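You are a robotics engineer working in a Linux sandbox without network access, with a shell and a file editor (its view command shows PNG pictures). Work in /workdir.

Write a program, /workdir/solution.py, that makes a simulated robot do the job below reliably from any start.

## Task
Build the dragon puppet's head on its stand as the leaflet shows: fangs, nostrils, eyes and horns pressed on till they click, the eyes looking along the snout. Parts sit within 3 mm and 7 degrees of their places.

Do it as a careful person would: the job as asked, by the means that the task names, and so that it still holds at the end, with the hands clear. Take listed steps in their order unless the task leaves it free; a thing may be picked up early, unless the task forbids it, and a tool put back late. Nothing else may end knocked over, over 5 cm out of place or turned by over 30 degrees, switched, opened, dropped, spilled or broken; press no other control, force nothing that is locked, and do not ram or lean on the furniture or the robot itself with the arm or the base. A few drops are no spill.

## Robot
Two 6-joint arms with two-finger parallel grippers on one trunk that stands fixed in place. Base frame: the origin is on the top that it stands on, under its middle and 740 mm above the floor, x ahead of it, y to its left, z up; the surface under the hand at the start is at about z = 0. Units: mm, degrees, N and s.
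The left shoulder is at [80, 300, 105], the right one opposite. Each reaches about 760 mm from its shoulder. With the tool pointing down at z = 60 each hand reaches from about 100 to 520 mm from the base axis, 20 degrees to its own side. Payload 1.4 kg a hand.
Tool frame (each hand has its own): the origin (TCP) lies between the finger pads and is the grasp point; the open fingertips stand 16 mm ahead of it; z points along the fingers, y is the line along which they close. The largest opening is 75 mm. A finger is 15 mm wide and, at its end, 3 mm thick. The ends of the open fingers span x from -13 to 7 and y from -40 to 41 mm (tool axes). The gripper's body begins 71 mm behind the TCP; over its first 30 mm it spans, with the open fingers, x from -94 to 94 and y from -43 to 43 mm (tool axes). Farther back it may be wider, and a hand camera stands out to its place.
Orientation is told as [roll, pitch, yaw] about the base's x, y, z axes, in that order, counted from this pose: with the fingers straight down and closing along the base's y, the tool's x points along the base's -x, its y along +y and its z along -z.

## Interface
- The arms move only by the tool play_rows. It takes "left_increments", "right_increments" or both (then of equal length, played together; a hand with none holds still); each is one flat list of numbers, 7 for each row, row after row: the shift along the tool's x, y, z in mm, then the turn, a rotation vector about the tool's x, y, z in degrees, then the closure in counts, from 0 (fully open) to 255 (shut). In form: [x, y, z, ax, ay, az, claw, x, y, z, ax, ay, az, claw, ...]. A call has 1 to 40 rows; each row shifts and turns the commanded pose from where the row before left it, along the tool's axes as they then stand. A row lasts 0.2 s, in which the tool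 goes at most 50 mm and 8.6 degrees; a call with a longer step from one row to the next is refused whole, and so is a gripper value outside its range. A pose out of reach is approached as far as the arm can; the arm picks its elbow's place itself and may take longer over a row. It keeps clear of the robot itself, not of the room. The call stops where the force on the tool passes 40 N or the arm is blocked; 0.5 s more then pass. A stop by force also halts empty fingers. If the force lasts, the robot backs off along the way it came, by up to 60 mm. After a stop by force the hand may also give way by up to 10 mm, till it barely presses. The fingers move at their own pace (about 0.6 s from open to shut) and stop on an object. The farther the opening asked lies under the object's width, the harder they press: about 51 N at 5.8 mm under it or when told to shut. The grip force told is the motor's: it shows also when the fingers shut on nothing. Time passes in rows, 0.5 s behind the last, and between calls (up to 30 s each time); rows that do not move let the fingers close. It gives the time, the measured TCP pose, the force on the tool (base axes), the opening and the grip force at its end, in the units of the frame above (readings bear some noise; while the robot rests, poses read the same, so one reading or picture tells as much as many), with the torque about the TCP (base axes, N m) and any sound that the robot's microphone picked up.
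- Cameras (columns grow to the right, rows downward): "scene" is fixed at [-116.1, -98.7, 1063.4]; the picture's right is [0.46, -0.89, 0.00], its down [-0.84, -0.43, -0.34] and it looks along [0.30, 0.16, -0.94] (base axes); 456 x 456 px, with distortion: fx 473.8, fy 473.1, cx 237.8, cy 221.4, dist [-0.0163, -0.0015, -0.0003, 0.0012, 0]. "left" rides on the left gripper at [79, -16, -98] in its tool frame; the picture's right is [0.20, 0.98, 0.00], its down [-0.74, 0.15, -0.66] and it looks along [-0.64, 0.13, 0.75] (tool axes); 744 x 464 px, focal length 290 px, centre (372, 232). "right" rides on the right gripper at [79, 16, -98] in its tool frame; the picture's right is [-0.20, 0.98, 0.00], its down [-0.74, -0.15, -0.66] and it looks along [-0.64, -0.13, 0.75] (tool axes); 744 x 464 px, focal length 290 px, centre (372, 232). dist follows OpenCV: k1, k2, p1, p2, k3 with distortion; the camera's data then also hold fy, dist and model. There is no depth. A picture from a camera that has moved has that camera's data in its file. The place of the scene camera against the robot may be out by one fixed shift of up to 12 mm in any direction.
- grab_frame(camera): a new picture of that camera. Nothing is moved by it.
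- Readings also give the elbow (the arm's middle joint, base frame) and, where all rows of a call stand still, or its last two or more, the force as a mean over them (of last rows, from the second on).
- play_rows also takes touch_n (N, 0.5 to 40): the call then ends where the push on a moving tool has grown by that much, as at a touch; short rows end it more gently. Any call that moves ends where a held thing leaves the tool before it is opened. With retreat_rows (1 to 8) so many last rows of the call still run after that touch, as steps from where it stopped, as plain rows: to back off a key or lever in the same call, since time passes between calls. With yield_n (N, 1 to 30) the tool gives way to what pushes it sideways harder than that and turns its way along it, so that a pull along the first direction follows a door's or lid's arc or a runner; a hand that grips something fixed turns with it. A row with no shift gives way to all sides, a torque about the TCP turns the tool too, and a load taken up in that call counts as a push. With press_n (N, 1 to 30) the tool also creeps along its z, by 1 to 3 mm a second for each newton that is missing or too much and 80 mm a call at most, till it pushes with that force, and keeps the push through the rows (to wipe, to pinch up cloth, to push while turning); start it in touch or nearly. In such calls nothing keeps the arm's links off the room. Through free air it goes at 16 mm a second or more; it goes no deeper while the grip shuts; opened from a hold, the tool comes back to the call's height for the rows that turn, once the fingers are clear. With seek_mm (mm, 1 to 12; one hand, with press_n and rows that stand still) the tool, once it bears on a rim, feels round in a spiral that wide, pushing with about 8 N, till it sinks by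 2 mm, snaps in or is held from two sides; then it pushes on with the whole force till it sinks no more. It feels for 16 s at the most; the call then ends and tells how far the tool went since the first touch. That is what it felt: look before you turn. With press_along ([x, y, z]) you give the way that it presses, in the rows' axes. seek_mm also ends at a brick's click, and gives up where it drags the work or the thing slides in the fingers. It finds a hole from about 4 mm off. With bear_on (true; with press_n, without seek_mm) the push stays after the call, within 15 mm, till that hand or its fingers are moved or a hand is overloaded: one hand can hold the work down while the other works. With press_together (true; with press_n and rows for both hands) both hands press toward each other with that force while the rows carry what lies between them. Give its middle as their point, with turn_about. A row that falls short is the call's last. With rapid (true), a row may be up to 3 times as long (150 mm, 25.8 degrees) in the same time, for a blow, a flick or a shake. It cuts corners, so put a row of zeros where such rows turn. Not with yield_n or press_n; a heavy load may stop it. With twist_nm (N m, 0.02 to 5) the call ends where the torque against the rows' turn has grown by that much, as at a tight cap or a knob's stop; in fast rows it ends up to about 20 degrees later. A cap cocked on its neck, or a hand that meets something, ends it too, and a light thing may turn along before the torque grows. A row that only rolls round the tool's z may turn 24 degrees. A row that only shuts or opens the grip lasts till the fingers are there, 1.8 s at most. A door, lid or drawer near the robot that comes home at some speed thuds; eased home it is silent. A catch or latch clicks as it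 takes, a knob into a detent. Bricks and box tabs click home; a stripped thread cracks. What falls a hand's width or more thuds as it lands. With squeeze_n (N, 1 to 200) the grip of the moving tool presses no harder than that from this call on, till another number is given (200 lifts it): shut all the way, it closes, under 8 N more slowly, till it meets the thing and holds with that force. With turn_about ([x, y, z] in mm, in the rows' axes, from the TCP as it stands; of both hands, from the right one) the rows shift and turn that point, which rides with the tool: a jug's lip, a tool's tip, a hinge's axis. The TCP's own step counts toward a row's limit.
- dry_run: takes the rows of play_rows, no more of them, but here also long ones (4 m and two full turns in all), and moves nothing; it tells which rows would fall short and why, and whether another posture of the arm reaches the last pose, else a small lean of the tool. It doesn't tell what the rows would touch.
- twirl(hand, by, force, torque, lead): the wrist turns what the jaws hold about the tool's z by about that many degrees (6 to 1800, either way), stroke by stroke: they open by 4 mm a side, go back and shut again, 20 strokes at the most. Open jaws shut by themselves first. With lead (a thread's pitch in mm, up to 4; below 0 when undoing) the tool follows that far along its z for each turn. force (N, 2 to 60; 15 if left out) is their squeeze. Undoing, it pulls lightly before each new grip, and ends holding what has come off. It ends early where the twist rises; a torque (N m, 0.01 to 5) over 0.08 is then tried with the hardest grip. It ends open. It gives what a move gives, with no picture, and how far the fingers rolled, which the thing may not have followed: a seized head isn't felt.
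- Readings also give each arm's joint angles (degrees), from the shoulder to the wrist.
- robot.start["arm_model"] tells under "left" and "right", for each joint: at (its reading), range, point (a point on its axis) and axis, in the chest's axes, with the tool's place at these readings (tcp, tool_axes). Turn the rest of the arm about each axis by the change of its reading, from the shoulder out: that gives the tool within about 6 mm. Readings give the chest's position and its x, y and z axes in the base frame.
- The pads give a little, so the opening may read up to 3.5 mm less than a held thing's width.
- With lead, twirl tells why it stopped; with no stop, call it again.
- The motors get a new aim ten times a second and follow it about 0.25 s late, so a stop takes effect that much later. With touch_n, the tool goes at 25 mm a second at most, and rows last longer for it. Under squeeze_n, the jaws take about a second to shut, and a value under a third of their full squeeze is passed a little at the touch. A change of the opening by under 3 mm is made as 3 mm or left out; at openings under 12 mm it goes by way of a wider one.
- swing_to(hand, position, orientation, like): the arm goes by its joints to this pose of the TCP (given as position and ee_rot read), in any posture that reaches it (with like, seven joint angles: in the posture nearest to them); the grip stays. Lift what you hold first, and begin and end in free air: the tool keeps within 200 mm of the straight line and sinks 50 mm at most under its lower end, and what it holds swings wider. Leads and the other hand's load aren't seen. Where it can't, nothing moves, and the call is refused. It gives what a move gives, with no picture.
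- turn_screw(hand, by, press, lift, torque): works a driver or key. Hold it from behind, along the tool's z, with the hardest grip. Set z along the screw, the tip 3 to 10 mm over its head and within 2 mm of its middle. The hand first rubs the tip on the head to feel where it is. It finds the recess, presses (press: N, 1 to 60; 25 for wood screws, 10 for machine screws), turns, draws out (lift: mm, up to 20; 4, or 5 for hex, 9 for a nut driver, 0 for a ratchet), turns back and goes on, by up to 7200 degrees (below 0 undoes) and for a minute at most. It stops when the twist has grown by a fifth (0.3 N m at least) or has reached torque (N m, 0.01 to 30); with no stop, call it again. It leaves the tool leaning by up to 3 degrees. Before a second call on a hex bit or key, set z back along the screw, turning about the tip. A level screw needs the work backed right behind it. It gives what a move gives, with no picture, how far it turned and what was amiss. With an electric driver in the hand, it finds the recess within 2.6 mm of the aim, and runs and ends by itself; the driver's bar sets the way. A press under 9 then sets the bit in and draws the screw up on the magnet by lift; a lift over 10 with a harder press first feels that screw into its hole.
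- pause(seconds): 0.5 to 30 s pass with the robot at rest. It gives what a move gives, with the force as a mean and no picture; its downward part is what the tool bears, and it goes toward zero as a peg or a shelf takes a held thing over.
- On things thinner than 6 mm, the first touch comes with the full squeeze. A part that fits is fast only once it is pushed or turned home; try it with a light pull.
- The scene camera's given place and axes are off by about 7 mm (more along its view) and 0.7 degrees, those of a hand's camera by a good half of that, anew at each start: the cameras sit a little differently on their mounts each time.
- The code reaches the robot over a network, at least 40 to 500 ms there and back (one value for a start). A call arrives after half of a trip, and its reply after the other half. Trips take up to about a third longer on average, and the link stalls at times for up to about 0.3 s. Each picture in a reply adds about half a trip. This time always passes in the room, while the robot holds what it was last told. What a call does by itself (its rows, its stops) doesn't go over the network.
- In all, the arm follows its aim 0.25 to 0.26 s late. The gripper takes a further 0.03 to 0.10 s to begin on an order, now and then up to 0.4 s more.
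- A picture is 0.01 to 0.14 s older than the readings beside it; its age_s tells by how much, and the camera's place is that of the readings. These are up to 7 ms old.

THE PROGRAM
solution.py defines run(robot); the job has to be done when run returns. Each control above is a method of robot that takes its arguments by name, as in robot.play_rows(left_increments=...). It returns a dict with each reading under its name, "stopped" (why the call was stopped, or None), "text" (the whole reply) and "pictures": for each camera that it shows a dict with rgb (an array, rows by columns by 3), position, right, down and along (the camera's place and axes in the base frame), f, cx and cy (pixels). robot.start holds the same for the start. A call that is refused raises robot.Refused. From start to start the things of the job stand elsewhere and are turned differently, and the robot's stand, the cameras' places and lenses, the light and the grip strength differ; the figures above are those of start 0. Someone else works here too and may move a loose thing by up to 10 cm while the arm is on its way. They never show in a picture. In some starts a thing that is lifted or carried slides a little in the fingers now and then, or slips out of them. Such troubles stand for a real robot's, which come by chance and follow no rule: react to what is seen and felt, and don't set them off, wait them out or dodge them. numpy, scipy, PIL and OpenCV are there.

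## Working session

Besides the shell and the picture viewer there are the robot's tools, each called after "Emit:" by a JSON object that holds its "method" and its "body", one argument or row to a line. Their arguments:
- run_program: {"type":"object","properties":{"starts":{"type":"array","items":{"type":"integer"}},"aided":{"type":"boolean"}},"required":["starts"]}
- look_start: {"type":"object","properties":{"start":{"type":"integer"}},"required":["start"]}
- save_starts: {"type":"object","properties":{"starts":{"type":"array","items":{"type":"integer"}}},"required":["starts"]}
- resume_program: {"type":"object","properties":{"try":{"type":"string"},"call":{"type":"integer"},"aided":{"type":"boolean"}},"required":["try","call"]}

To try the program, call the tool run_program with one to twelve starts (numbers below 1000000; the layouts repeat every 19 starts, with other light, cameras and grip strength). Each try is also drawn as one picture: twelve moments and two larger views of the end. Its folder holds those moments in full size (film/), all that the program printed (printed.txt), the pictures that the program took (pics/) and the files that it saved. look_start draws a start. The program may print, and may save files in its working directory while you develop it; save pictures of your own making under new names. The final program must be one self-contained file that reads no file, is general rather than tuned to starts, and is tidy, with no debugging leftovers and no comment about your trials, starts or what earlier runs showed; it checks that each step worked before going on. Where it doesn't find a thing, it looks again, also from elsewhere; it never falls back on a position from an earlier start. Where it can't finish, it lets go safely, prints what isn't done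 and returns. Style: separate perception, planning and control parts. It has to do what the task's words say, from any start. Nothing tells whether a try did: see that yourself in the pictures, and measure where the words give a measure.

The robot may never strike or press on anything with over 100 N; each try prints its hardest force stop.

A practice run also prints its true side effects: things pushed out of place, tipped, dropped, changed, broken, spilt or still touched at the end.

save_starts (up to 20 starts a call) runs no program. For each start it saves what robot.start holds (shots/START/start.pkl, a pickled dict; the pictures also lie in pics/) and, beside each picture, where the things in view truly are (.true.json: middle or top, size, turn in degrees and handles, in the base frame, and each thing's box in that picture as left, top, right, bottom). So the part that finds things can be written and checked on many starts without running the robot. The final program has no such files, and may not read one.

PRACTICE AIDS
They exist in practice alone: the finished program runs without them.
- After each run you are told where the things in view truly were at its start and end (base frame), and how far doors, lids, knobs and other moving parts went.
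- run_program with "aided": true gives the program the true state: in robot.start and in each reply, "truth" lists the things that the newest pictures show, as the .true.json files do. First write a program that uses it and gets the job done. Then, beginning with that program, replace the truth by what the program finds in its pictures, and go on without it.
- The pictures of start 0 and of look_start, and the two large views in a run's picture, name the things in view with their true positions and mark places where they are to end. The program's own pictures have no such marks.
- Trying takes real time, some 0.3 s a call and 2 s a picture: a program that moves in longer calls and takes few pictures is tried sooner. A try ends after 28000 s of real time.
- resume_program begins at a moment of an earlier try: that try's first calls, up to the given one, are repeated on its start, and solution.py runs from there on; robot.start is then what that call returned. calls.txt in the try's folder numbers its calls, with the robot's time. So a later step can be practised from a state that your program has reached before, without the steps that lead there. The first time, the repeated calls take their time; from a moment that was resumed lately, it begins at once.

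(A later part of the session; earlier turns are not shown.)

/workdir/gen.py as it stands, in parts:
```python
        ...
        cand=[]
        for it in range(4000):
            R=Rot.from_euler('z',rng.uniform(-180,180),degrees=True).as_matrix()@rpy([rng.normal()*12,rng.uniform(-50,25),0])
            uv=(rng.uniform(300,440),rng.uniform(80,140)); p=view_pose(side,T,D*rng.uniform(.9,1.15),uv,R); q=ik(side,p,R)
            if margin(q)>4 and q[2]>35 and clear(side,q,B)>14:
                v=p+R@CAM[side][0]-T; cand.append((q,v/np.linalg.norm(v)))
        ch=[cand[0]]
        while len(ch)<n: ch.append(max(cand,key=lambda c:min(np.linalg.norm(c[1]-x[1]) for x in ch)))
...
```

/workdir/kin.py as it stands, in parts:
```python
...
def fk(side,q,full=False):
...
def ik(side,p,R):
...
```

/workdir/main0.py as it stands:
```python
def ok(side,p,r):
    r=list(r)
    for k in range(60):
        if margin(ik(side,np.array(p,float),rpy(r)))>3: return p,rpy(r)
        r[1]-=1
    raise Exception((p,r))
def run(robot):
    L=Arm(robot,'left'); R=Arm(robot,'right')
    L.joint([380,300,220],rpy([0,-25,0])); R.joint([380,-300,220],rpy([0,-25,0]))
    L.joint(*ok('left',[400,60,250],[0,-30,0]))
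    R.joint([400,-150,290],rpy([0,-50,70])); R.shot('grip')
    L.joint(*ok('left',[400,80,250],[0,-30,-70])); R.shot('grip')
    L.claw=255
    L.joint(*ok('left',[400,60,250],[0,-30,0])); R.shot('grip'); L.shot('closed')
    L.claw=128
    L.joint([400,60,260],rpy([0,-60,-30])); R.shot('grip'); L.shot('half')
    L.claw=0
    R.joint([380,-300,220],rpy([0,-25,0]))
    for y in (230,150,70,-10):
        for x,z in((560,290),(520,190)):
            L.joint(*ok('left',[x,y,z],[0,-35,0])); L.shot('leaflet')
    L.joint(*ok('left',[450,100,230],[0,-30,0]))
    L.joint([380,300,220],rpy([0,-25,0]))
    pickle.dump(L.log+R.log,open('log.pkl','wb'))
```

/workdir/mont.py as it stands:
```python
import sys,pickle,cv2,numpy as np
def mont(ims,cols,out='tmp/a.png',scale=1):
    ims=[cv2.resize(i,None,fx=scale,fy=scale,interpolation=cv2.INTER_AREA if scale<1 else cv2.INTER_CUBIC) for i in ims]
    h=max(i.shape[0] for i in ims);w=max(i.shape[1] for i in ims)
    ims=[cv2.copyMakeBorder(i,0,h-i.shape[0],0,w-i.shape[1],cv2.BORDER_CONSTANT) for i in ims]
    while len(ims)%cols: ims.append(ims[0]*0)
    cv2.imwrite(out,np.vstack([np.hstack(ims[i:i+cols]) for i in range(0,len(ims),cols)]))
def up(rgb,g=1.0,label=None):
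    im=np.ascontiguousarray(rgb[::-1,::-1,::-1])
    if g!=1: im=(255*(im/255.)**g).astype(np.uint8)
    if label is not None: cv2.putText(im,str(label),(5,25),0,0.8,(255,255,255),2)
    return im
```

Emit:
{"method": "run_program", "body": {
  "starts": [0],
  "aided": true
}}

```text
start 0: the program ran to its end; ended at 36 s after 32 calls; force stops 0; side effects: none; picture: runs/005_start0/film.png
truly, at the start (base frame, mm): lower jaw middle [345.0, 372.0, 28.0], turned -90.0 degrees; red tongue middle [198.0, 429.0, 14.0], turned -120.0 degrees; dragon skull middle [440.0, 379.0, 44.0], turned -90.0 degrees; yellow locking pin middle [328.0, -61.0, 15.0], turned -108.0 degrees; orange snout crest middle [410.0, -145.0, 31.0], turned -90.0 degrees; red neck frill middle [465.0, -195.0, 48.0], turned -90.0 degrees; purple ear middle [410.0, -220.0, 36.0], turned -90.0 degrees; purple ear middle [410.0, -270.0, 36.0], turned -90.0 degrees; white fang middle [298.0, 338.0, 15.0], turned -34.0 degrees; white fang middle [217.0, 43.0, 15.0], turned 46.0 degrees; white fang middle [208.0, 295.0, 15.0], turned -4.0 degrees; lime nostril middle [151.0, -183.0, 6.0], turned 71.0 degrees; round eye middle [358.0, -363.0, 13.0], turned 84.0 degrees; yellow horn middle [295.0, -100.0, 15.0], turned 65.0 degrees; lime nostril middle [328.0, -162.0, 15.0], turned 37.0 degrees; round eye middle [338.0, -268.0, 22.0], turned -21.0 degrees
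truly, at the end (base frame, mm): lower jaw middle [345.0, 372.0, 28.0], turned -90.0 degrees; red tongue middle [198.0, 429.0, 14.0], turned -120.0 degrees; dragon skull middle [440.0, 379.0, 44.0], turned -90.0 degrees; yellow locking pin middle [328.0, -61.0, 15.0], turned -108.0 degrees; orange snout crest middle [410.0, -145.0, 31.0], turned -90.0 degrees; red neck frill middle [465.0, -195.0, 48.0], turned -90.0 degrees; purple ear middle [410.0, -220.0, 36.0], turned -90.0 degrees; purple ear middle [410.0, -270.0, 36.0], turned -90.0 degrees; white fang middle [298.0, 338.0, 15.0], turned -34.0 degrees; white fang middle [515.0, 383.0, 6.0], turned -98.0 degrees; white fang middle [217.0, 43.0, 15.0], turned 46.0 degrees; white fang middle [208.0, 295.0, 15.0], turned -4.0 degrees; lime nostril middle [151.0, -183.0, 6.0], turned 71.0 degrees; round eye middle [358.0, -363.0, 13.0], turned 84.0 degrees; yellow horn middle [295.0, -100.0, 15.0], turned 65.0 degrees; lime nostril middle [328.0, -162.0, 15.0], turned 37.0 degrees
left cmd [380. 300. 220.] [  0. -25.   0.] err [ 0.5 -0.2 -1. ] dq [ 0.    0.53 -0.43  0.4  -0.1  -0.1 ] F [3.7, -1.3, 2.3]
right cmd [ 380. -300.  220.] [  0. -25.   0.] err [0.  1.  0.3] dq [ 0.1   0.13 -0.23  0.2  -0.1   0.2 ] F [-1.2, 0.5, -0.7]
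left cmd [400.  60. 250.] [ -0. -32.   0.] err [-0.9  1.   0.6] dq [-0.09 -0.47  0.58 -0.22 -0.18 -0.14] F [3.2, -2.4, 2.9]
right cmd [ 400. -150.  290.] [ -0. -50.  70.] err [ 0.3 -1.9 -0.2] dq [-0.12 -0.27  0.3  -0.24  0.49  0.27] F [-3.2, -0.3, -3.3]
left cmd [400.  80. 250.] [  0. -31. -70.] err [ 0.2 -0.7 -0.5] dq [ 0.1  -0.06  0.24 -0.29  0.1   0.17] F [-2.7, 0.3, -1.6]
left cmd [400.  60. 250.] [  0. -32.   0.] err [ 0.8  1.9 -0.7] dq [-0.29  0.03  0.08  0.08 -0.08 -0.24] F [3.3, -3.5, 3.7]
left cmd [400.  60. 260.] [  0. -60. -30.] err [ 0.5 -0.7 -0.6] dq [ 0.23  0.22 -0.11 -0.02  0.52  0.1 ] F [1.4, -2.3, 1.3]
right cmd [ 380. -300.  220.] [  0. -25.   0.] err [ 0.1  1.8 -1. ] dq [ 0.2   0.13  0.07  0.   -0.3  -0.2 ] F [-2.0, 0.5, -0.9]
left cmd [560. 230. 290.] [ -0. -46.   0.] err [ 2.1 -0.5  7.9] dq [ 0.03 -2.17  3.21 -3.05 -0.04 -0.35] F [1.3, -0.8, -0.1]
left cmd [520. 230. 190.] [  0. -35.   0.] err [-1.5  0.2 -3.7] dq [-0.01  0.62 -0.46  0.94 -0.07 -0.04] F [7.1, -0.4, 4.1]
left cmd [560. 150. 290.] [ -0. -50.  -0.] err [-0.2  0.5  3.8] dq [-0.01 -1.17  1.66 -1.24  0.03 -0.22] F [-3.7, 1.4, -3.2]
left cmd [520. 150. 190.] [ -0. -35.   0.] err [-1.5  0.9 -0.7] dq [ 0.07  0.05 -0.07  0.48  0.3  -0.15] F [6.1, -2.8, 3.4]
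left cmd [560.  70. 290.] [ -0. -57.   0.] err [ 1.1 -0.8 -0.4] dq [ 0.01 -0.5   1.28 -1.1  -0.    0.05] F [-4.8, 2.4, -3.6]
left cmd [520.  70. 190.] [ -0. -35.   0.] err [ 0.8 -0.7  0.6] dq [ 0.04  0.48 -0.98  0.36  0.01 -0.18] F [6.5, -4.4, 3.8]
left cmd [560. -10. 290.] [  0. -66.  -0.] err [ 0.1  1.2 -0.5] dq [-0.17  0.77 -1.7   1.26 -0.19  0.39] F [2.4, -2.4, 0.9]
left cmd [520. -10. 190.] [ -0. -44.   0.] err [-0.1 -1.1 -1.4] dq [ 0.11 -1.05  2.47 -1.53 -0.02 -0.26] F [3.1, -3.9, 1.5]
left cmd [450. 100. 230.] [  0. -30.  -0.] err [ 0.4 -0.2  3.4] dq [-0.    0.04 -0.8   0.3   0.08  0.34] F [4.2, -3.2, 3.6]
left cmd [380. 300. 220.] [  0. -25.   0.] err [-0.3 -1.   0. ] dq [ 0.3  -0.07  0.07  0.    0.3   0.2 ] F [2.9, -0.3, 1.6]
```

```bash
cd /workdir; sed -i 's/D\*rng.uniform(.9,1.15)/D*rng.uniform(1.0,1.45)/; s/rng.uniform(80,140)/rng.uniform(70,170)/; s/range(4000)/range(6000)/' gen.py; sed -i 's/        ch=\[cand\[0\]\]/        if not cand: print("none",name); continue\n        ch=[cand[0]]/' gen.py; python3 gen.py && cat kin.py lib0.py main0.py > solution.py
```

```text
left jaw 638
left jaw 1617
left jawall 1970
left skull 744
left skull 1198
left skullall 1453
left stand 1595
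left tongue 904
left fang 232
left fang 429
left dowel 750
right rack 31
right rack 10
right frill 789
right pin 341
right horn 574
right nos 175
right eye 239
right stand 908
right dowel 514
right nos 70
```

Emit:
{"method": "run_program", "body": {
  "starts": [0],
  "aided": true
}}

```text
start 0: the program ran to its end; ended at 386 s after 225 calls; force stops 0; side effects: none; picture: runs/006_start0/film.png
truly, at the start (base frame, mm): lower jaw middle [345.0, 372.0, 28.0], turned -90.0 degrees; red tongue middle [198.0, 429.0, 14.0], turned -120.0 degrees; dragon skull middle [440.0, 379.0, 44.0], turned -90.0 degrees; yellow locking pin middle [328.0, -61.0, 15.0], turned -108.0 degrees; orange snout crest middle [410.0, -145.0, 31.0], turned -90.0 degrees; red neck frill middle [465.0, -195.0, 48.0], turned -90.0 degrees; purple ear middle [410.0, -220.0, 36.0], turned -90.0 degrees; purple ear middle [410.0, -270.0, 36.0], turned -90.0 degrees; white fang middle [298.0, 338.0, 15.0], turned -34.0 degrees; white fang middle [217.0, 43.0, 15.0], turned 46.0 degrees; white fang middle [208.0, 295.0, 15.0], turned -4.0 degrees; lime nostril middle [151.0, -183.0, 6.0], turned 71.0 degrees; round eye middle [358.0, -363.0, 13.0], turned 84.0 degrees; yellow horn middle [295.0, -100.0, 15.0], turned 65.0 degrees; lime nostril middle [328.0, -162.0, 15.0], turned 37.0 degrees; round eye middle [338.0, -268.0, 22.0], turned -21.0 degrees
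truly, at the end (base frame, mm): lower jaw middle [345.0, 372.0, 28.0], turned -90.0 degrees; red tongue middle [198.0, 429.0, 14.0], turned -120.0 degrees; dragon skull middle [440.0, 379.0, 44.0], turned -90.0 degrees; yellow locking pin middle [328.0, -61.0, 15.0], turned -108.0 degrees; orange snout crest middle [410.0, -145.0, 31.0], turned -90.0 degrees; red neck frill middle [465.0, -195.0, 48.0], turned -90.0 degrees; purple ear middle [410.0, -220.0, 36.0], turned -90.0 degrees; purple ear middle [410.0, -270.0, 36.0], turned -90.0 degrees; white fang middle [298.0, 338.0, 15.0], turned -34.0 degrees; white fang middle [515.0, 383.0, 6.0], turned -98.0 degrees; white fang middle [217.0, 43.0, 15.0], turned 46.0 degrees; white fang middle [208.0, 295.0, 15.0], turned -4.0 degrees; lime nostril middle [151.0, -183.0, 6.0], turned 71.0 degrees; round eye middle [358.0, -363.0, 13.0], turned 84.0 degrees; yellow horn middle [295.0, -100.0, 15.0], turned 65.0 degrees; lime nostril middle [328.0, -162.0, 15.0], turned 37.0 degrees
```

```bash
cd /workdir; python3 - <<'E'
from mont import *
log=pickle.load(open('runs/006_start0/log.pkl','rb'))
print([(i,l['tag']) for i,l in enumerate(log)])
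mont([up(l['pic']['rgb'],0.8,i)[150:] for i,l in enumerate(log) if i in(0,1,4,6,12,13,16,17,24,29)],2)
E
```

```text
[(0, 'jaw'), (1, 'jaw'), (2, 'jaw'), (3, 'jaw'), (4, 'jaw'), (5, 'jaw'), (6, 'jaw'), (7, 'jaw'), (8, 'jawall'), (9, 'jawall'), (10, 'jawall'), (11, 'jawall'), (12, 'skull'), (13, 'skull'), (14, 'skull'), (15, 'skull'), (16, 'skull'), (17, 'skull'), (18, 'skull'), (19, 'skull'), (20, 'skull'), (21, 'skullall'), (22, 'skullall'), (23, 'skullall'), (24, 'stand'), (25, 'stand'), (26, 'stand'), (27, 'stand'), (28, 'stand'), (29, 'tongue'), (30, 'tongue'), (31, 'tongue'), (32, 'tongue'), (33, 'fang'), (34, 'fang'), (35, 'fang'), (36, 'fang'), (37, 'fang'), (38, 'dowel'), (39, 'dowel'), (40, 'fing'), (41, 'fing'), (42, 'fing'), (43, 'fing'), (44, 'fing'), (45, 'rack'), (46, 'rack'), (47, 'rack'), (48, 'rack'), (49, 'rack'), (50, 'rack'), (51, 'rack'), (52, 'rack'), (53, 'frill'), (54, 'frill'), (55, 'frill'), (56, 'frill'), (57, 'pin'), (58, 'pin'), (59, 'pin'), (60, 'pin'), (61, 'horn'), (62, 'horn'), (63, 'horn'), (64, 'nos'), (65, 'nos'), (66, 'nos'), (67, 'eye'), (68, 'eye'), (69, 'eye'), (70, 'eye'), (71, 'eye'), (72, 'stand'), (73, 'stand'), (74, 'stand'), (75, 'stand'), (76, 'dowel'), (77, 'dowel'), (78, 'nos'), (79, 'nos'), (80, 'fing'), (81, 'fing'), (82, 'fing'), (83, 'fing'), (84, 'fing')]
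```

View /workdir/tmp/a.png

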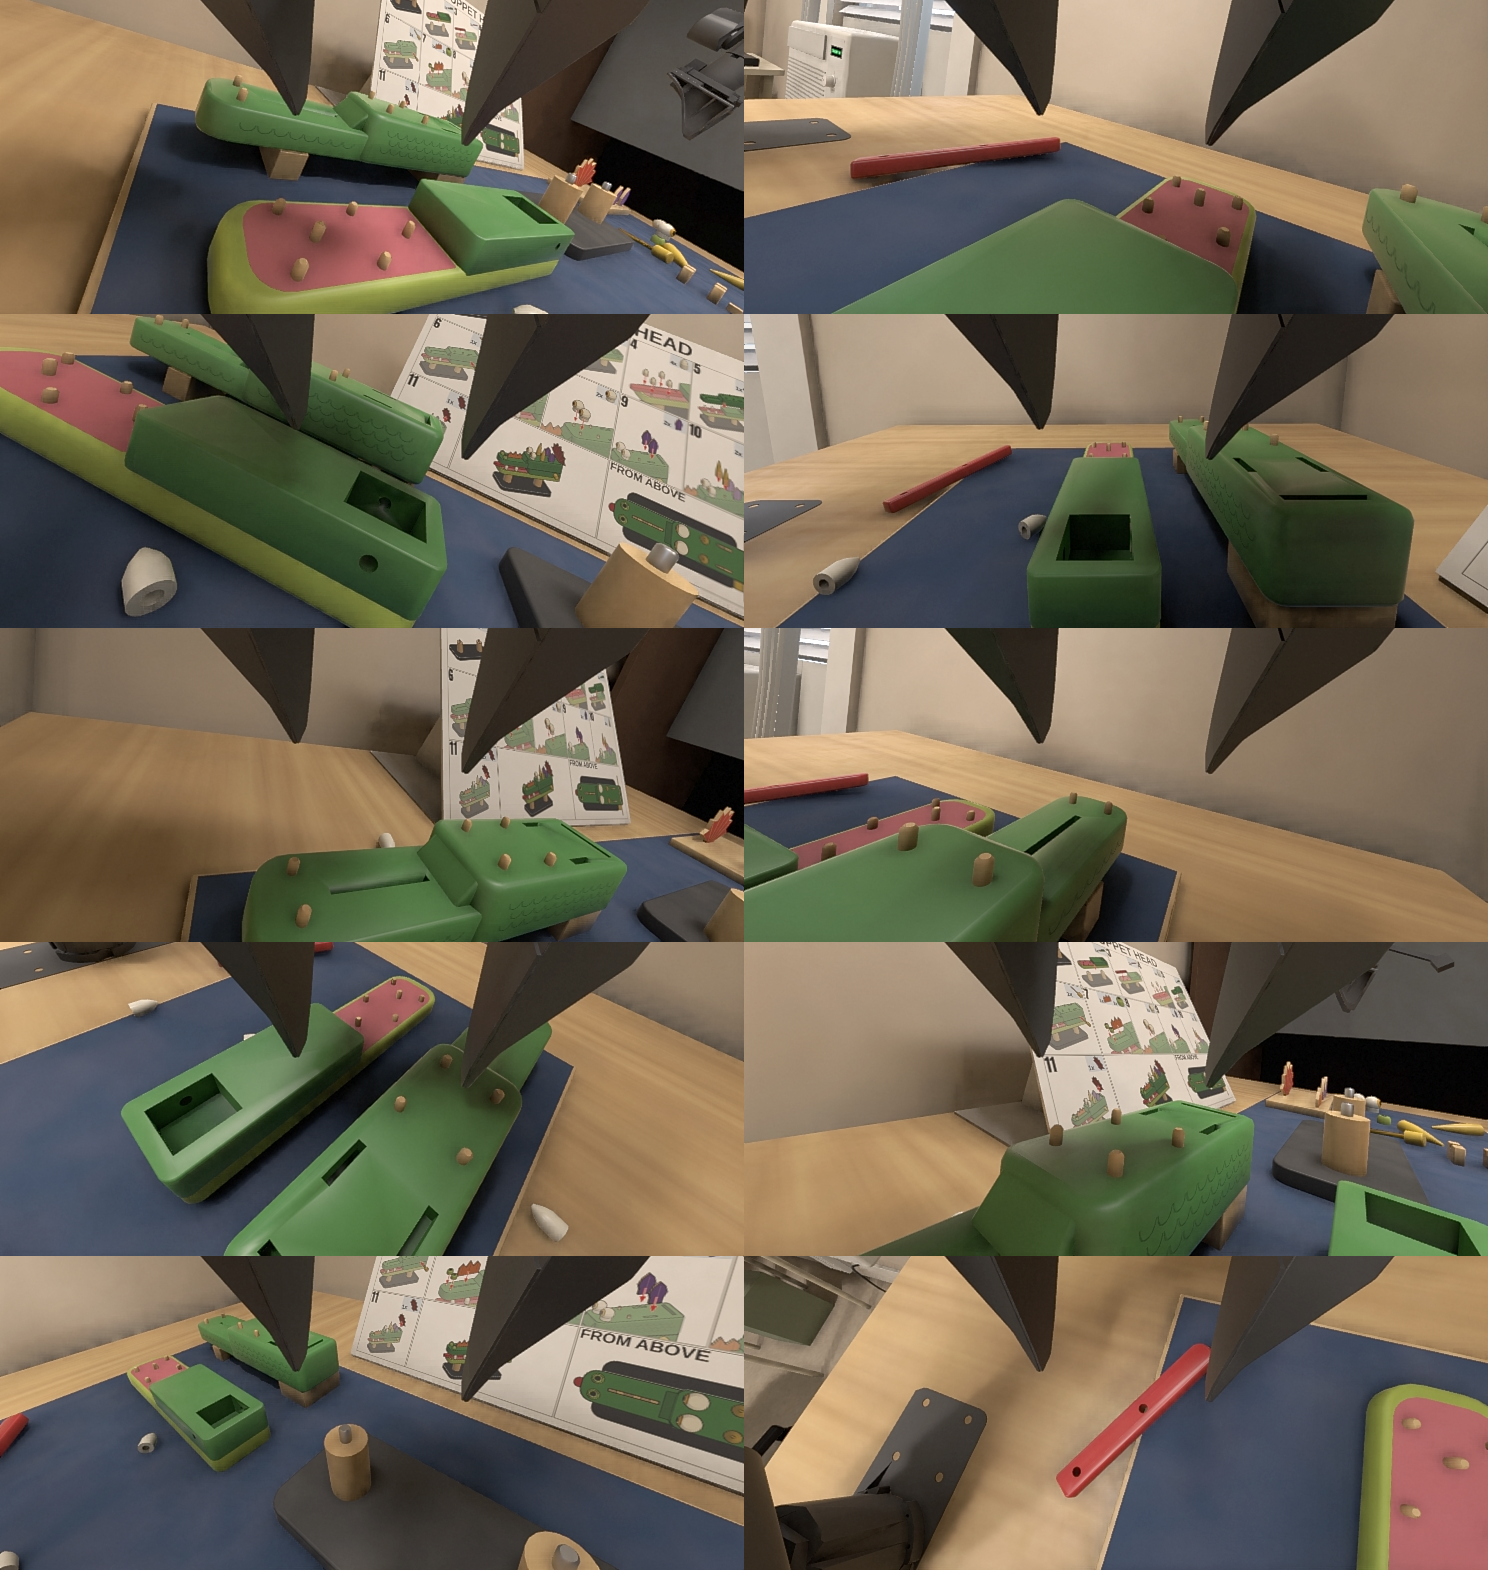

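```bash
cd /workdir; python3 - <<'E'
from mont import *
log=pickle.load(open('runs/006_start0/log.pkl','rb'))
mont([up(l['pic']['rgb'],0.9,None)[180:] for i,l in enumerate(log) if i in(45,49,53,55,57,58,62,65,68,69,76,77)],2)
E
```

```text
(no output)
```

View /workdir/tmp/a.png

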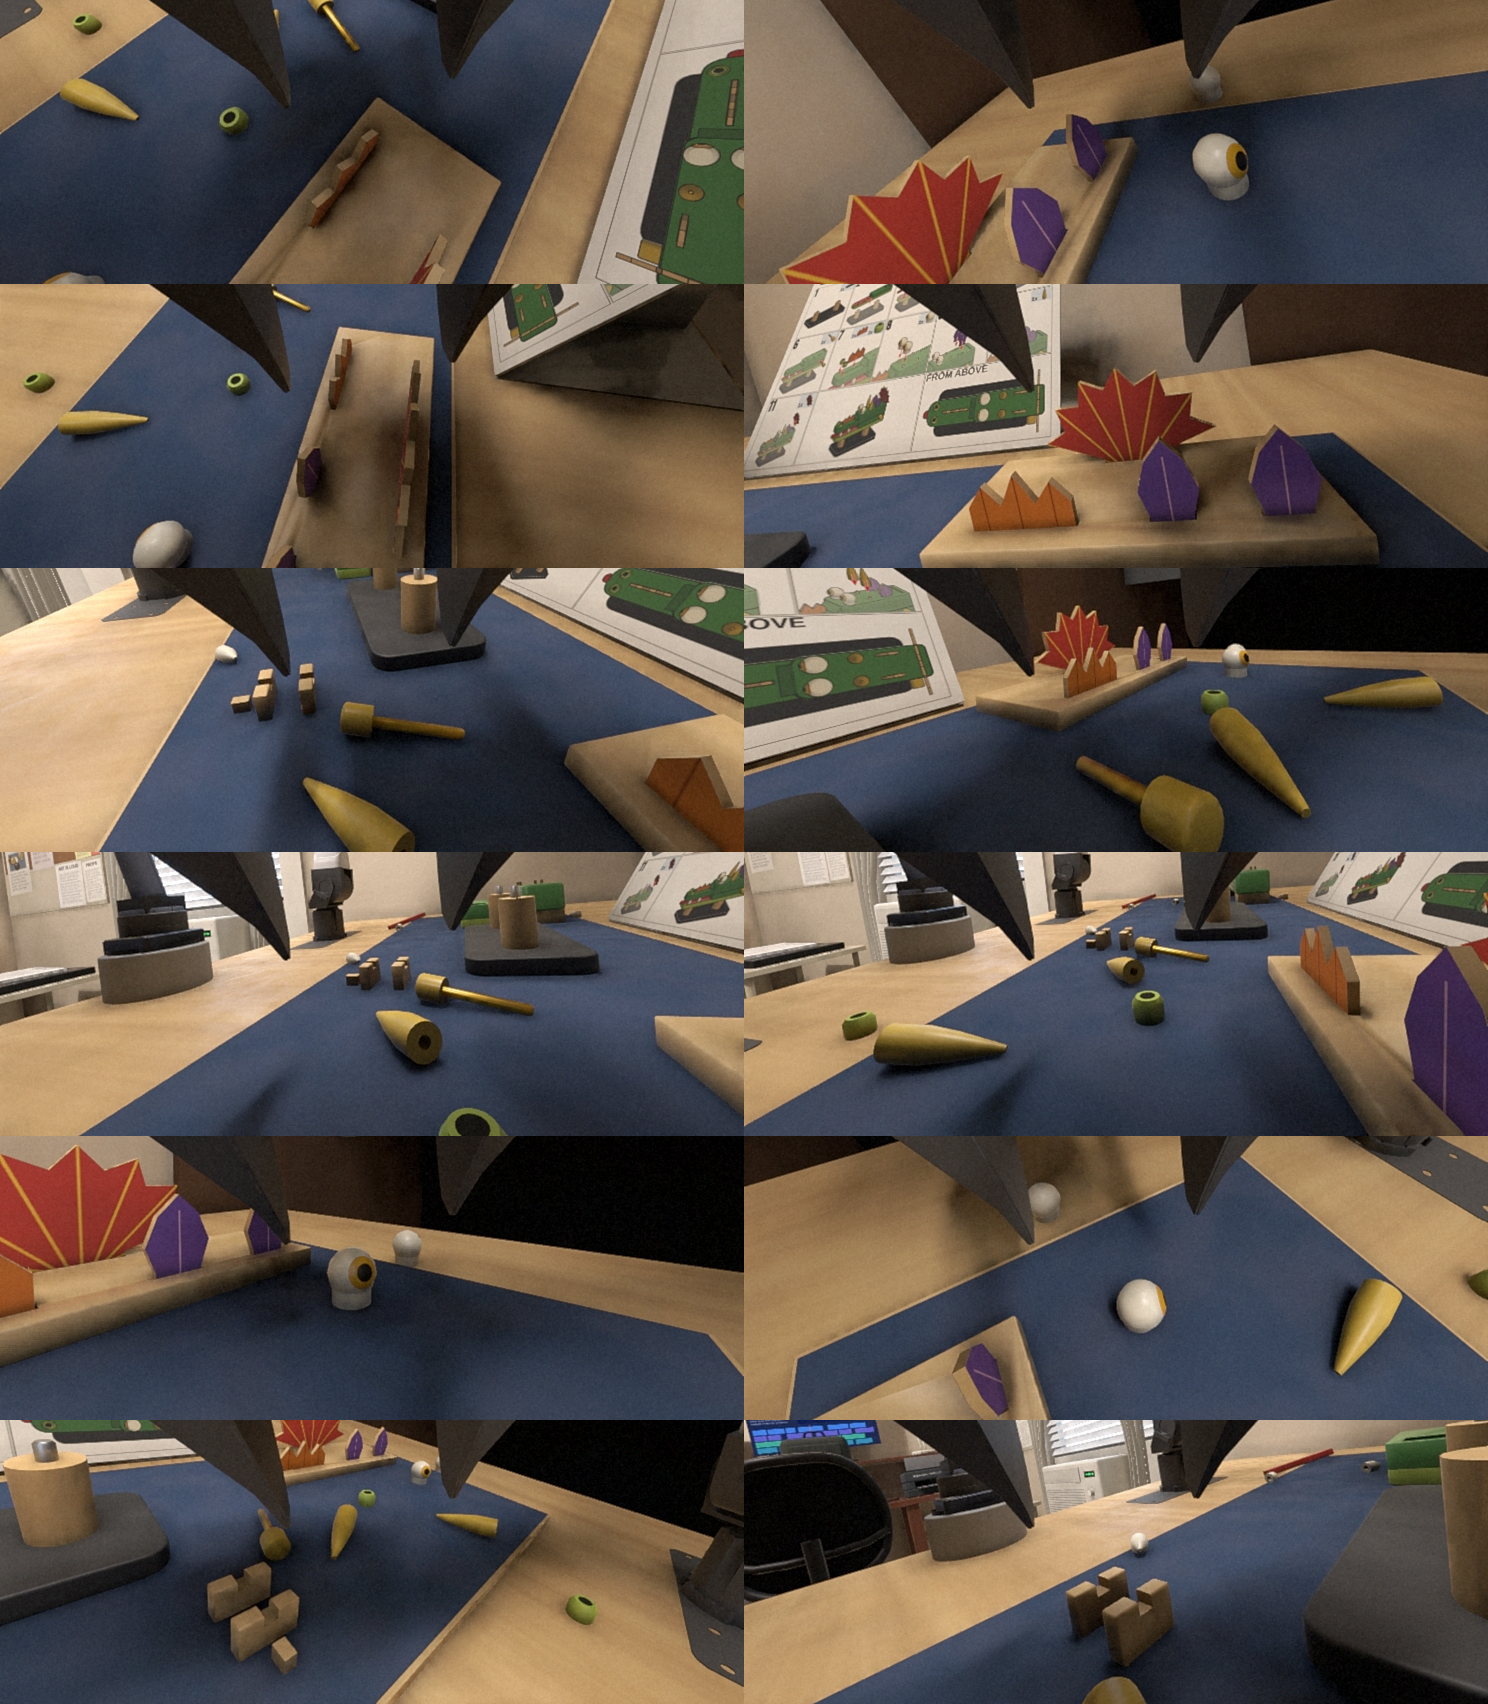

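```bash
cd /workdir
cat > sfm1.py <<'E'
import pickle,cv2,numpy as np,sys
log=pickle.load(open(sys.argv[1],'rb'))
sift=cv2.SIFT_create(3000,contrastThreshold=0.015)
masks={}
for side in('left','right'):
    st=np.stack([l['pic']['rgb'].mean(2) for l in log if l['side']==side and l['open']>70])
    med=np.median(st,0); sd=np.percentile(st,80,axis=0)
    m=(sd<75).astype(np.uint8); m[:150]=0
    m=cv2.morphologyEx(m,cv2.MORPH_CLOSE,np.ones((25,25))); m=cv2.dilate(m,np.ones((15,15)))
    m[380:,90:600]=1
    masks[side]=1-m
cv2.imwrite('tmp/m.png',np.hstack([masks['left'],masks['right']])*255)
F=[]
for l in log:
    g=cv2.cvtColor(l['pic']['rgb'],cv2.COLOR_RGB2GRAY); g=(255*(g/255.)**.7).astype(np.uint8)
    if l['open']<70: F.append((np.zeros((0,2)),None)); continue
    k,d=sift.detectAndCompute(g,masks[l['side']]); d=np.sqrt(d/d.sum(1,keepdims=True))
    F.append((np.array([x.pt for x in k]),d))
print([len(f[0]) for f in F])
M={}
K=np.array([[289.6,0,372],[0,289.6,232],[0,0,1]])
from scipy.spatial.transform import Rotation as Rot
def CR(l): p=l['pic']; return np.stack([p['right'],p['down'],p['along']],1)
for i in range(len(log)):
    for j in range(i):
        if F[i][1] is None or F[j][1] is None: continue
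        S=F[i][1]@F[j][1].T; b=S.argmax(1); s=np.sort(S,1)[:,-2:]
        ok=(np.sqrt(np.maximum(2-2*s[:,1],0))<0.8*np.sqrt(2-2*s[:,0]))&(S.argmax(0)[b]==np.arange(len(b)))
        a=np.nonzero(ok)[0]; b=b[a]
        if len(a)<12: continue
        E,inl=cv2.findEssentialMat(F[i][0][a],F[j][0][b],K,cv2.USAC_ACCURATE,0.999,1.0)
        if E is None or inl.sum()<10: continue
        inl=inl[:,0]>0; M[i,j]=np.c_[a[inl],b[inl]]
print(len(M),sum(len(m) for m in M.values()))
pickle.dump(([f[0] for f in F],M),open('tmp/match.pkl','wb'))
E
time python3 sfm1.py runs/006_start0/log.pkl
cat > sfm2.py <<'E'
import pickle,numpy as np,sys
from scipy.optimize import least_squares
from kin import *
log=pickle.load(open('runs/006_start0/log.pkl','rb'))
def CR(l): p=l['pic']; return np.stack([p['right'],p['down'],p['along']],1)
for side in('left','right'):
    L=[l for l in log if l['side']==side]
    ms=[]
    for l in L:
        p,R=fk(side,l['q']); ms.append(np.r_[R.T@(l['pic']['position']-p),Rot.from_matrix(R.T@CR(l)).as_rotvec()])
    ms=np.array(ms); m=np.median(ms,0); print(side,'mount',m.round(4),ms.std(0).round(4), Rot.from_rotvec(m[3:]).as_matrix().T.round(4))
    obs=[]
    for i,l in enumerate(L):
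        for t in l['truth']:
            if 'box' in t and t['name'] in('white fang','lime nostril','round eye'):
                b=t['box']
                if b[0]>0 and b[1]>0 and b[2]<744 and b[3]<464: obs.append((i,t['centre'],((b[0]+b[2])/2,(b[1]+b[3])/2)))
    def res(x):
        P=[]
        for l in L:
            p,R=fk(side,l['q']+x[:6]); P.append((p+R@(m[:3]+x[6:9]),R@Rot.from_rotvec(m[3:]).as_matrix()@Rot.from_rotvec(x[9:12],degrees=True).as_matrix()))
        r=[]
        for i,X,u in obs:
            c=P[i][1].T@(X-P[i][0]); r+=list(289.6*c[:2]/c[2]+[372,232]-u)
        return np.r_[r,x[:6]/3,x[6:9]/3,x[9:]/.4]
    print(len(obs),np.median(np.abs(res(np.zeros(12))[:-12])))
    s=least_squares(res,np.zeros(12),loss='soft_l1'); print(s.x.round(2),np.median(np.abs(s.fun[:-12])),np.percentile(np.abs(s.fun[:-12]),90))
E
python3 sfm2.py
```

```text
[665, 504, 350, 447, 728, 473, 221, 553, 378, 675, 537, 612, 439, 318, 141, 371, 348, 577, 703, 555, 255, 249, 549, 497, 727, 958, 762, 542, 663, 346, 455, 332, 382, 333, 594, 381, 378, 679, 384, 424, 0, 0, 0, 0, 741, 868, 1098, 1323, 1406, 789, 1304, 798, 665, 869, 993, 1171, 1377, 1161, 1080, 1234, 1161, 1084, 1448, 1194, 964, 1615, 927, 1382, 859, 769, 871, 764, 931, 1548, 1140, 702, 1206, 1746, 701, 1469, 0, 0, 0, 0, 1139]
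513 12871
left mount [ 79.1309 -15.3639 -98.6163  -0.5995  -0.488    1.3038] [1.2245e+00 1.1082e+00 8.3770e-01 1.0000e-03 1.2000e-03 1.3000e-03] [[ 2.029e-01  9.792e-01 -1.000e-04]
 [-7.385e-01  1.530e-01 -6.566e-01]
 [-6.430e-01  1.332e-01  7.542e-01]]
0 nan
real	1m24.531s
user	2m36.193s
sys	0m2.435s
numpy/_core/fromnumeric.py:3860: RuntimeWarning: Mean of empty slice.
  return _methods._mean(a, axis=axis, dtype=dtype,
numpy/_core/_methods.py:144: RuntimeWarning: invalid value encountered in scalar divide
  ret = ret.dtype.type(ret / rcount)
Traceback (most recent call last):
  File "/workdir/sfm2.py", line 27, in <module>
    s=least_squares(res,np.zeros(12),loss='soft_l1'); print(s.x.round(2),np.median(np.abs(s.fun[:-12])),np.percentile(np.abs(s.fun[:-12]),90))
                                                                                                        ~~~~~~~~~~~~~^^^^^^^^^^^^^^^^^^^^^^^^
IndexError: index -1 is out of bounds for axis 0 with size 0
```

```bash
cd /workdir; ls runs/006_start0/pics | head -12; python3 - <<'E'
import pickle
log=pickle.load(open('runs/006_start0/log.pkl','rb'))
print(str(log[4]['truth'])[:600]); print({k:v for k,v in log[4]['pic'].items() if k!='rgb'})
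print(sorted(set(t['name'] for l in log for t in l['truth'] or [])))
E
```

```text
000_left.json
000_left.png
000_right.json
000_right.png
000_scene.json
000_scene.png
005_left.json
005_left.png
009_left.json
009_left.png
012_left.json
012_left.png
[{'name': 'lower jaw', 'centre': [345.0, 372.0, 28.0], 'size': [240.0, 52.0, 38.0], 'yaw': -90.0, 'tilt': 0, 'foot_top_z': [9.0, 47.0]}, {'name': 'red tongue', 'centre': [198.0, 429.0, 14.0], 'size': [124.0, 16.0, 10.0], 'yaw': -120.0, 'tilt': 13, 'foot_top_z': [0.0, 27.0]}, {'name': 'dragon skull', 'centre': [440.0, 379.0, 44.0], 'size': [248.0, 56.0, 64.0], 'yaw': -90.0, 'tilt': 0, 'foot_top_z': [12.0, 76.0]}, {'name': 'yellow locking pin', 'centre': [328.0, -61.0, 15.0], 'size': [15.0, 63.0, 15.0], 'yaw': -108.0, 'tilt': 6, 'foot_top_z': [4.0, 26.0]}, {'name': 'orange snout crest', 'centre'
{'position': array([223.9, 292. , 106.4]), 'right': array([-0.095 ,  0.9364, -0.338 ]), 'down': array([0.0834, 0.3458, 0.9345]), 'along': array([ 0.992 ,  0.0606, -0.111 ]), 'f': 289.6, 'cx': 372.0, 'cy': 232.0, 'age_s': 0.022}
['dragon skull', 'lime nostril', 'lower jaw', 'orange snout crest', 'purple ear', 'red neck frill', 'red tongue', 'round eye', 'white fang', 'yellow horn', 'yellow locking pin']
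```

```bash
cd /workdir; cat > sfm2.py <<'E'
import pickle,numpy as np,sys
import scipy.sparse as sp, scipy.sparse.linalg as spl
from scipy.optimize import least_squares
from kin import *
np.set_printoptions(suppress=True,linewidth=170,precision=2)
log=pickle.load(open('runs/006_start0/log.pkl','rb')); F,M=pickle.load(open('tmp/match.pkl','rb'))
def CR(p):
    u,_,v=np.linalg.svd(np.stack([p['right'],p['down'],p['along']],1)); return u@v
st=pickle.load(open('shots/0/start.pkl','rb'))
MT={}
for side in('left','right'):
    p,R=fk(side,np.delete(st[side+'_joint angles'],2)); c=st['pictures'][side]; MT[side]=(R.T@(c['position']-p),R.T@CR(c)); print(MT[side][0],Rot.from_matrix(MT[side][1]).as_rotvec().round(4).tolist())
for l in log:
    c,C=MT[l['side']]; R=CR(l['pic'])@C.T; l['q2']=ik(l['side'],l['pic']['position']-R@c,R)
N=len(log); S={'left':0,'right':1}
def cam(l,g,d):
    g=g[S[l['side']]]; p,R=fk(l['side'],l['q2']+g[:6]+d); c,C=MT[l['side']]
    return p+R@(c+g[6:9]),R@C@Rot.from_rotvec(g[9:12],degrees=True).as_matrix()
def nrm(u): return np.c_[(u-[371.5,231.5])/289.6,np.ones(len(u))]
I=np.concatenate([[k[0]]*len(m) for k,m in M.items()]);J=np.concatenate([[k[1]]*len(m) for k,m in M.items()])
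A=np.vstack([nrm(F[k[0]][m[:,0]]) for k,m in M.items()]);B=np.vstack([nrm(F[k[1]][m[:,1]]) for k,m in M.items()])
def epi(g):
    P=[cam(l,g,0) for l in log]; p=np.array([x[0] for x in P]);R=np.array([x[1] for x in P])
    a=np.einsum('nij,nj->ni',R[I],A);b=np.einsum('nij,nj->ni',R[J],B);t=p[I]-p[J]
    return 289.6*np.einsum('ni,ni->n',np.cross(t,a),b)/np.sqrt((np.cross(t,a)**2).sum(1)+(np.cross(t,b)**2).sum(1)+1e-9)
PS=np.r_[[3]*6,[3]*3,[.4]*3]
x=np.zeros(24)
for fs in(10,3):
    x=least_squares(lambda x:np.r_[epi(x.reshape(2,12)),10*x/np.r_[PS,PS]],x,loss='cauchy',f_scale=fs).x
g=x.reshape(2,12); e=epi(g); print(g,np.median(np.abs(e)))
# tracks
par={}
def find(a):
    while par.setdefault(a,a)!=a: a=par[a]
    return a
n=0
for k,m in M.items():
    ee=np.abs(e[n:n+len(m)]); n+=len(m)
    if np.median(ee)>8: continue
    for (a,b),x in zip(m,ee):
        if x<10: par[find((k[0],a))]=find((k[1],b))
T={}
for a in list(par): T.setdefault(find(a),[]).append(a)
T=[t for t in T.values() if len(set(i for i,_ in t))==len(t)]
P=[cam(l,g,0) for l in log]; X=[];O=[]
for t in T:
    Am=np.zeros((3,3));bm=np.zeros(3);ds=[]
    for i,a in t:
        d=P[i][1]@nrm(F[i][a][None])[0]; d/=np.linalg.norm(d); Q=np.eye(3)-np.outer(d,d); Am+=Q;bm+=Q@P[i][0]; ds.append(d)
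    x=np.linalg.solve(Am+1e-9*np.eye(3),bm)
    if all((x-P[i][0])@d>60 for (i,_),d in zip(t,ds)) and np.linalg.norm(x)<6000:
        O+=[(i,len(X),*F[i][a]) for i,a in t]; X.append(x)
X=np.array(X);O=np.array(O);oi=O[:,0].astype(int);oj=O[:,1].astype(int);print(len(X),len(O),np.bincount(oi,minlength=N))
os_=np.array([S[l['side']] for l in log])[oi]
D=np.zeros((N,6)); L=np.zeros((2,4)); SD=0.4
def proj(g,D,L,X):
    P=[cam(l,g,d) for l,d in zip(log,D)]; p=np.array([x[0] for x in P]);R=np.array([x[1] for x in P])
    c=np.einsum('nji,nj->ni',R[oi],X[oj]-p[oi]); u=c[:,:2]/c[:,2:]; l=L[os_]
    return u*(1+l[:,1:2]*.01*(u*u).sum(1,keepdims=True))*(289.6+l[:,:1])+[371.5,231.5]+l[:,2:]-O[:,2:]
for it in range(25):
    r=proj(g,D,L,X); sc=max(.5,8*.7**it); w=1/np.sqrt(1+(r*r).sum(1)/sc**2)/.4
    rows=[];cols=[];vals=[];ar=np.arange(len(O))
    def add(col,dr):
        for k in(0,1): rows.append(2*ar+k);cols.append(col);vals.append(dr[:,k]*w)
    h=1e-4
    for k in range(12): gg=g.copy();gg[:,k]+=h; add(os_*12+k,(proj(gg,D,L,X)-r)/h)
    for k in range(4): gg=L.copy();gg[:,k]+=h; add(24+os_*4+k,(proj(g,D,gg,X)-r)/h)
    for k in range(6): gg=D.copy();gg[:,k]+=h; add(32+oi*6+k,(proj(g,gg,L,X)-r)/h)
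    for k in range(3): gg=X.copy();gg[:,k]+=h; add(32+N*6+oj*3+k,(proj(g,D,L,gg)-r)/h)
    Jm=sp.csr_matrix((np.concatenate(vals),(np.concatenate(rows),np.concatenate(cols))),shape=(2*len(O),32+6*N+X.size))
    pw=np.r_[1/PS,1/PS,[1/3]*8,[1/SD]*(6*N),[0]*X.size]**2; xv=np.r_[g.ravel(),L.ravel(),D.ravel(),X.ravel()]
    H=Jm.T@Jm+sp.diags(pw+1e-5); dx=-spl.spsolve(H.tocsc(),Jm.T@(r*w[:,None]).ravel()+pw*xv); xv=xv+dx
    g=xv[:24].reshape(2,12);L=xv[24:32].reshape(2,4);D=xv[32:32+6*N].reshape(N,6);X=xv[32+6*N:].reshape(-1,3)
print(np.median(np.abs(r)),np.percentile(np.abs(r),90));print(g);print(L);print(D[:45].std(0),D[45:].std(0))
pickle.dump(dict(g=g,L=L,D=D,X=X,O=O,r=r,MT=MT,q=[l['q2'] for l in log],P=[cam(l,g,d) for l,d in zip(log,D)]),open('tmp/ba.pkl','wb'))
E
time python3 sfm2.py 2>&1 | tail -22
```

```text
[ 79.75 -14.78 -98.19] [-0.5993, -0.4879, 1.3029]
[ 78.89  15.99 -98.84] [-0.5144, -0.6325, 1.6889]
[[-0.26  0.44 -0.24  3.95 -0.78  3.51 -4.21  3.28 -2.41 -0.05  0.38  0.01]
 [-0.46  0.75  0.27  3.97 -0.71 -6.73 -0.92 -1.77 -2.    0.48  0.29  0.06]] 0.6084792511771673
3180 9583 [213  21  44 122 308  65  10 140  73 268  44 246 141  15   0  32   0 168 270  40  10  27 150 166 199 148 250   5 104   0 120  17 110  48 152  62   6  76  14  47   0   0
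   0   0 299  42 219 101 242  10 257  26   0  57  17 293 192 114 164 296 126 117 395 216 204 413  44 208  14   0 157  10 150 485  56  13 140  72   0 233   0   0   0   0
 270]
0.10893536607301257 0.831742689942871
[[-0.02  0.46  0.34  3.31 -0.89  3.68 -4.33  3.65 -1.08  0.03  0.46  0.16]
 [-0.52  0.83  0.58  3.49 -0.74 -6.65 -0.89 -1.02  0.29  0.47  0.12 -0.01]]
[[-0.17  0.04  0.27  0.1 ]
 [-0.92 -0.1   0.19 -0.05]]
[0.19 0.17 0.15 0.18 0.25 0.2 ] [0.16 0.15 0.17 0.16 0.17 0.14]
real	5m8.366s
user	5m0.356s
sys	0m8.527s
```

```bash
cd /workdir; cat > an1.py <<'E'
import pickle,numpy as np
from kin import *
import matplotlib; matplotlib.use('Agg'); import matplotlib.pyplot as plt
np.set_printoptions(suppress=True,linewidth=170,precision=2)
b=pickle.load(open('tmp/ba.pkl','rb'));log=pickle.load(open('runs/006_start0/log.pkl','rb'))
cnt=np.bincount(b['O'][:,0].astype(int),minlength=len(log))
def heights(side,q):
    p,R,(S,E,P,W)=fk(side,q,True)
    return .8*(S+E)[2]/2+.4*E[2]+.6*(E+P)[2]/2+.4*P[2]+.4*W[2]+.7*(W+R[:,2]*70)[2]+.08*(p+R@[79,0,-98])[2]
def tau(side,q): return np.array([-(heights(side,q+np.eye(6)[k]*.01)-heights(side,q))/np.radians(.01)*9.81e-3 for k in range(6)])
fig,ax=plt.subplots(4,6,figsize=(18,10))
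for s,side in enumerate(('left','right')):
    I=[i for i,l in enumerate(log) if l['side']==side and cnt[i]>40]
    T=np.array([tau(side,b['q'][i]) for i in I]);D=b['D'][I];Q=np.array([b['q'][i] for i in I])
    mv=np.array([log[i]['qc']-b['q'][i] for i in I])
    for k in range(6):
        ax[2*s,k].scatter(T[:,k],D[:,k],c=np.sign(mv[:,k]));ax[2*s+1,k].scatter(Q[:,k],D[:,k],c=np.sign(mv[:,k]))
plt.tight_layout();plt.savefig('tmp/a.png',dpi=80)
E
python3 an1.py 2>&1 | tail
```

```text
Traceback (most recent call last):
  File "/workdir/an1.py", line 3, in <module>
    import matplotlib; matplotlib.use('Agg'); import matplotlib.pyplot as plt
    ^^^^^^^^^^^^^^^^^
ModuleNotFoundError: No module named 'matplotlib'
```

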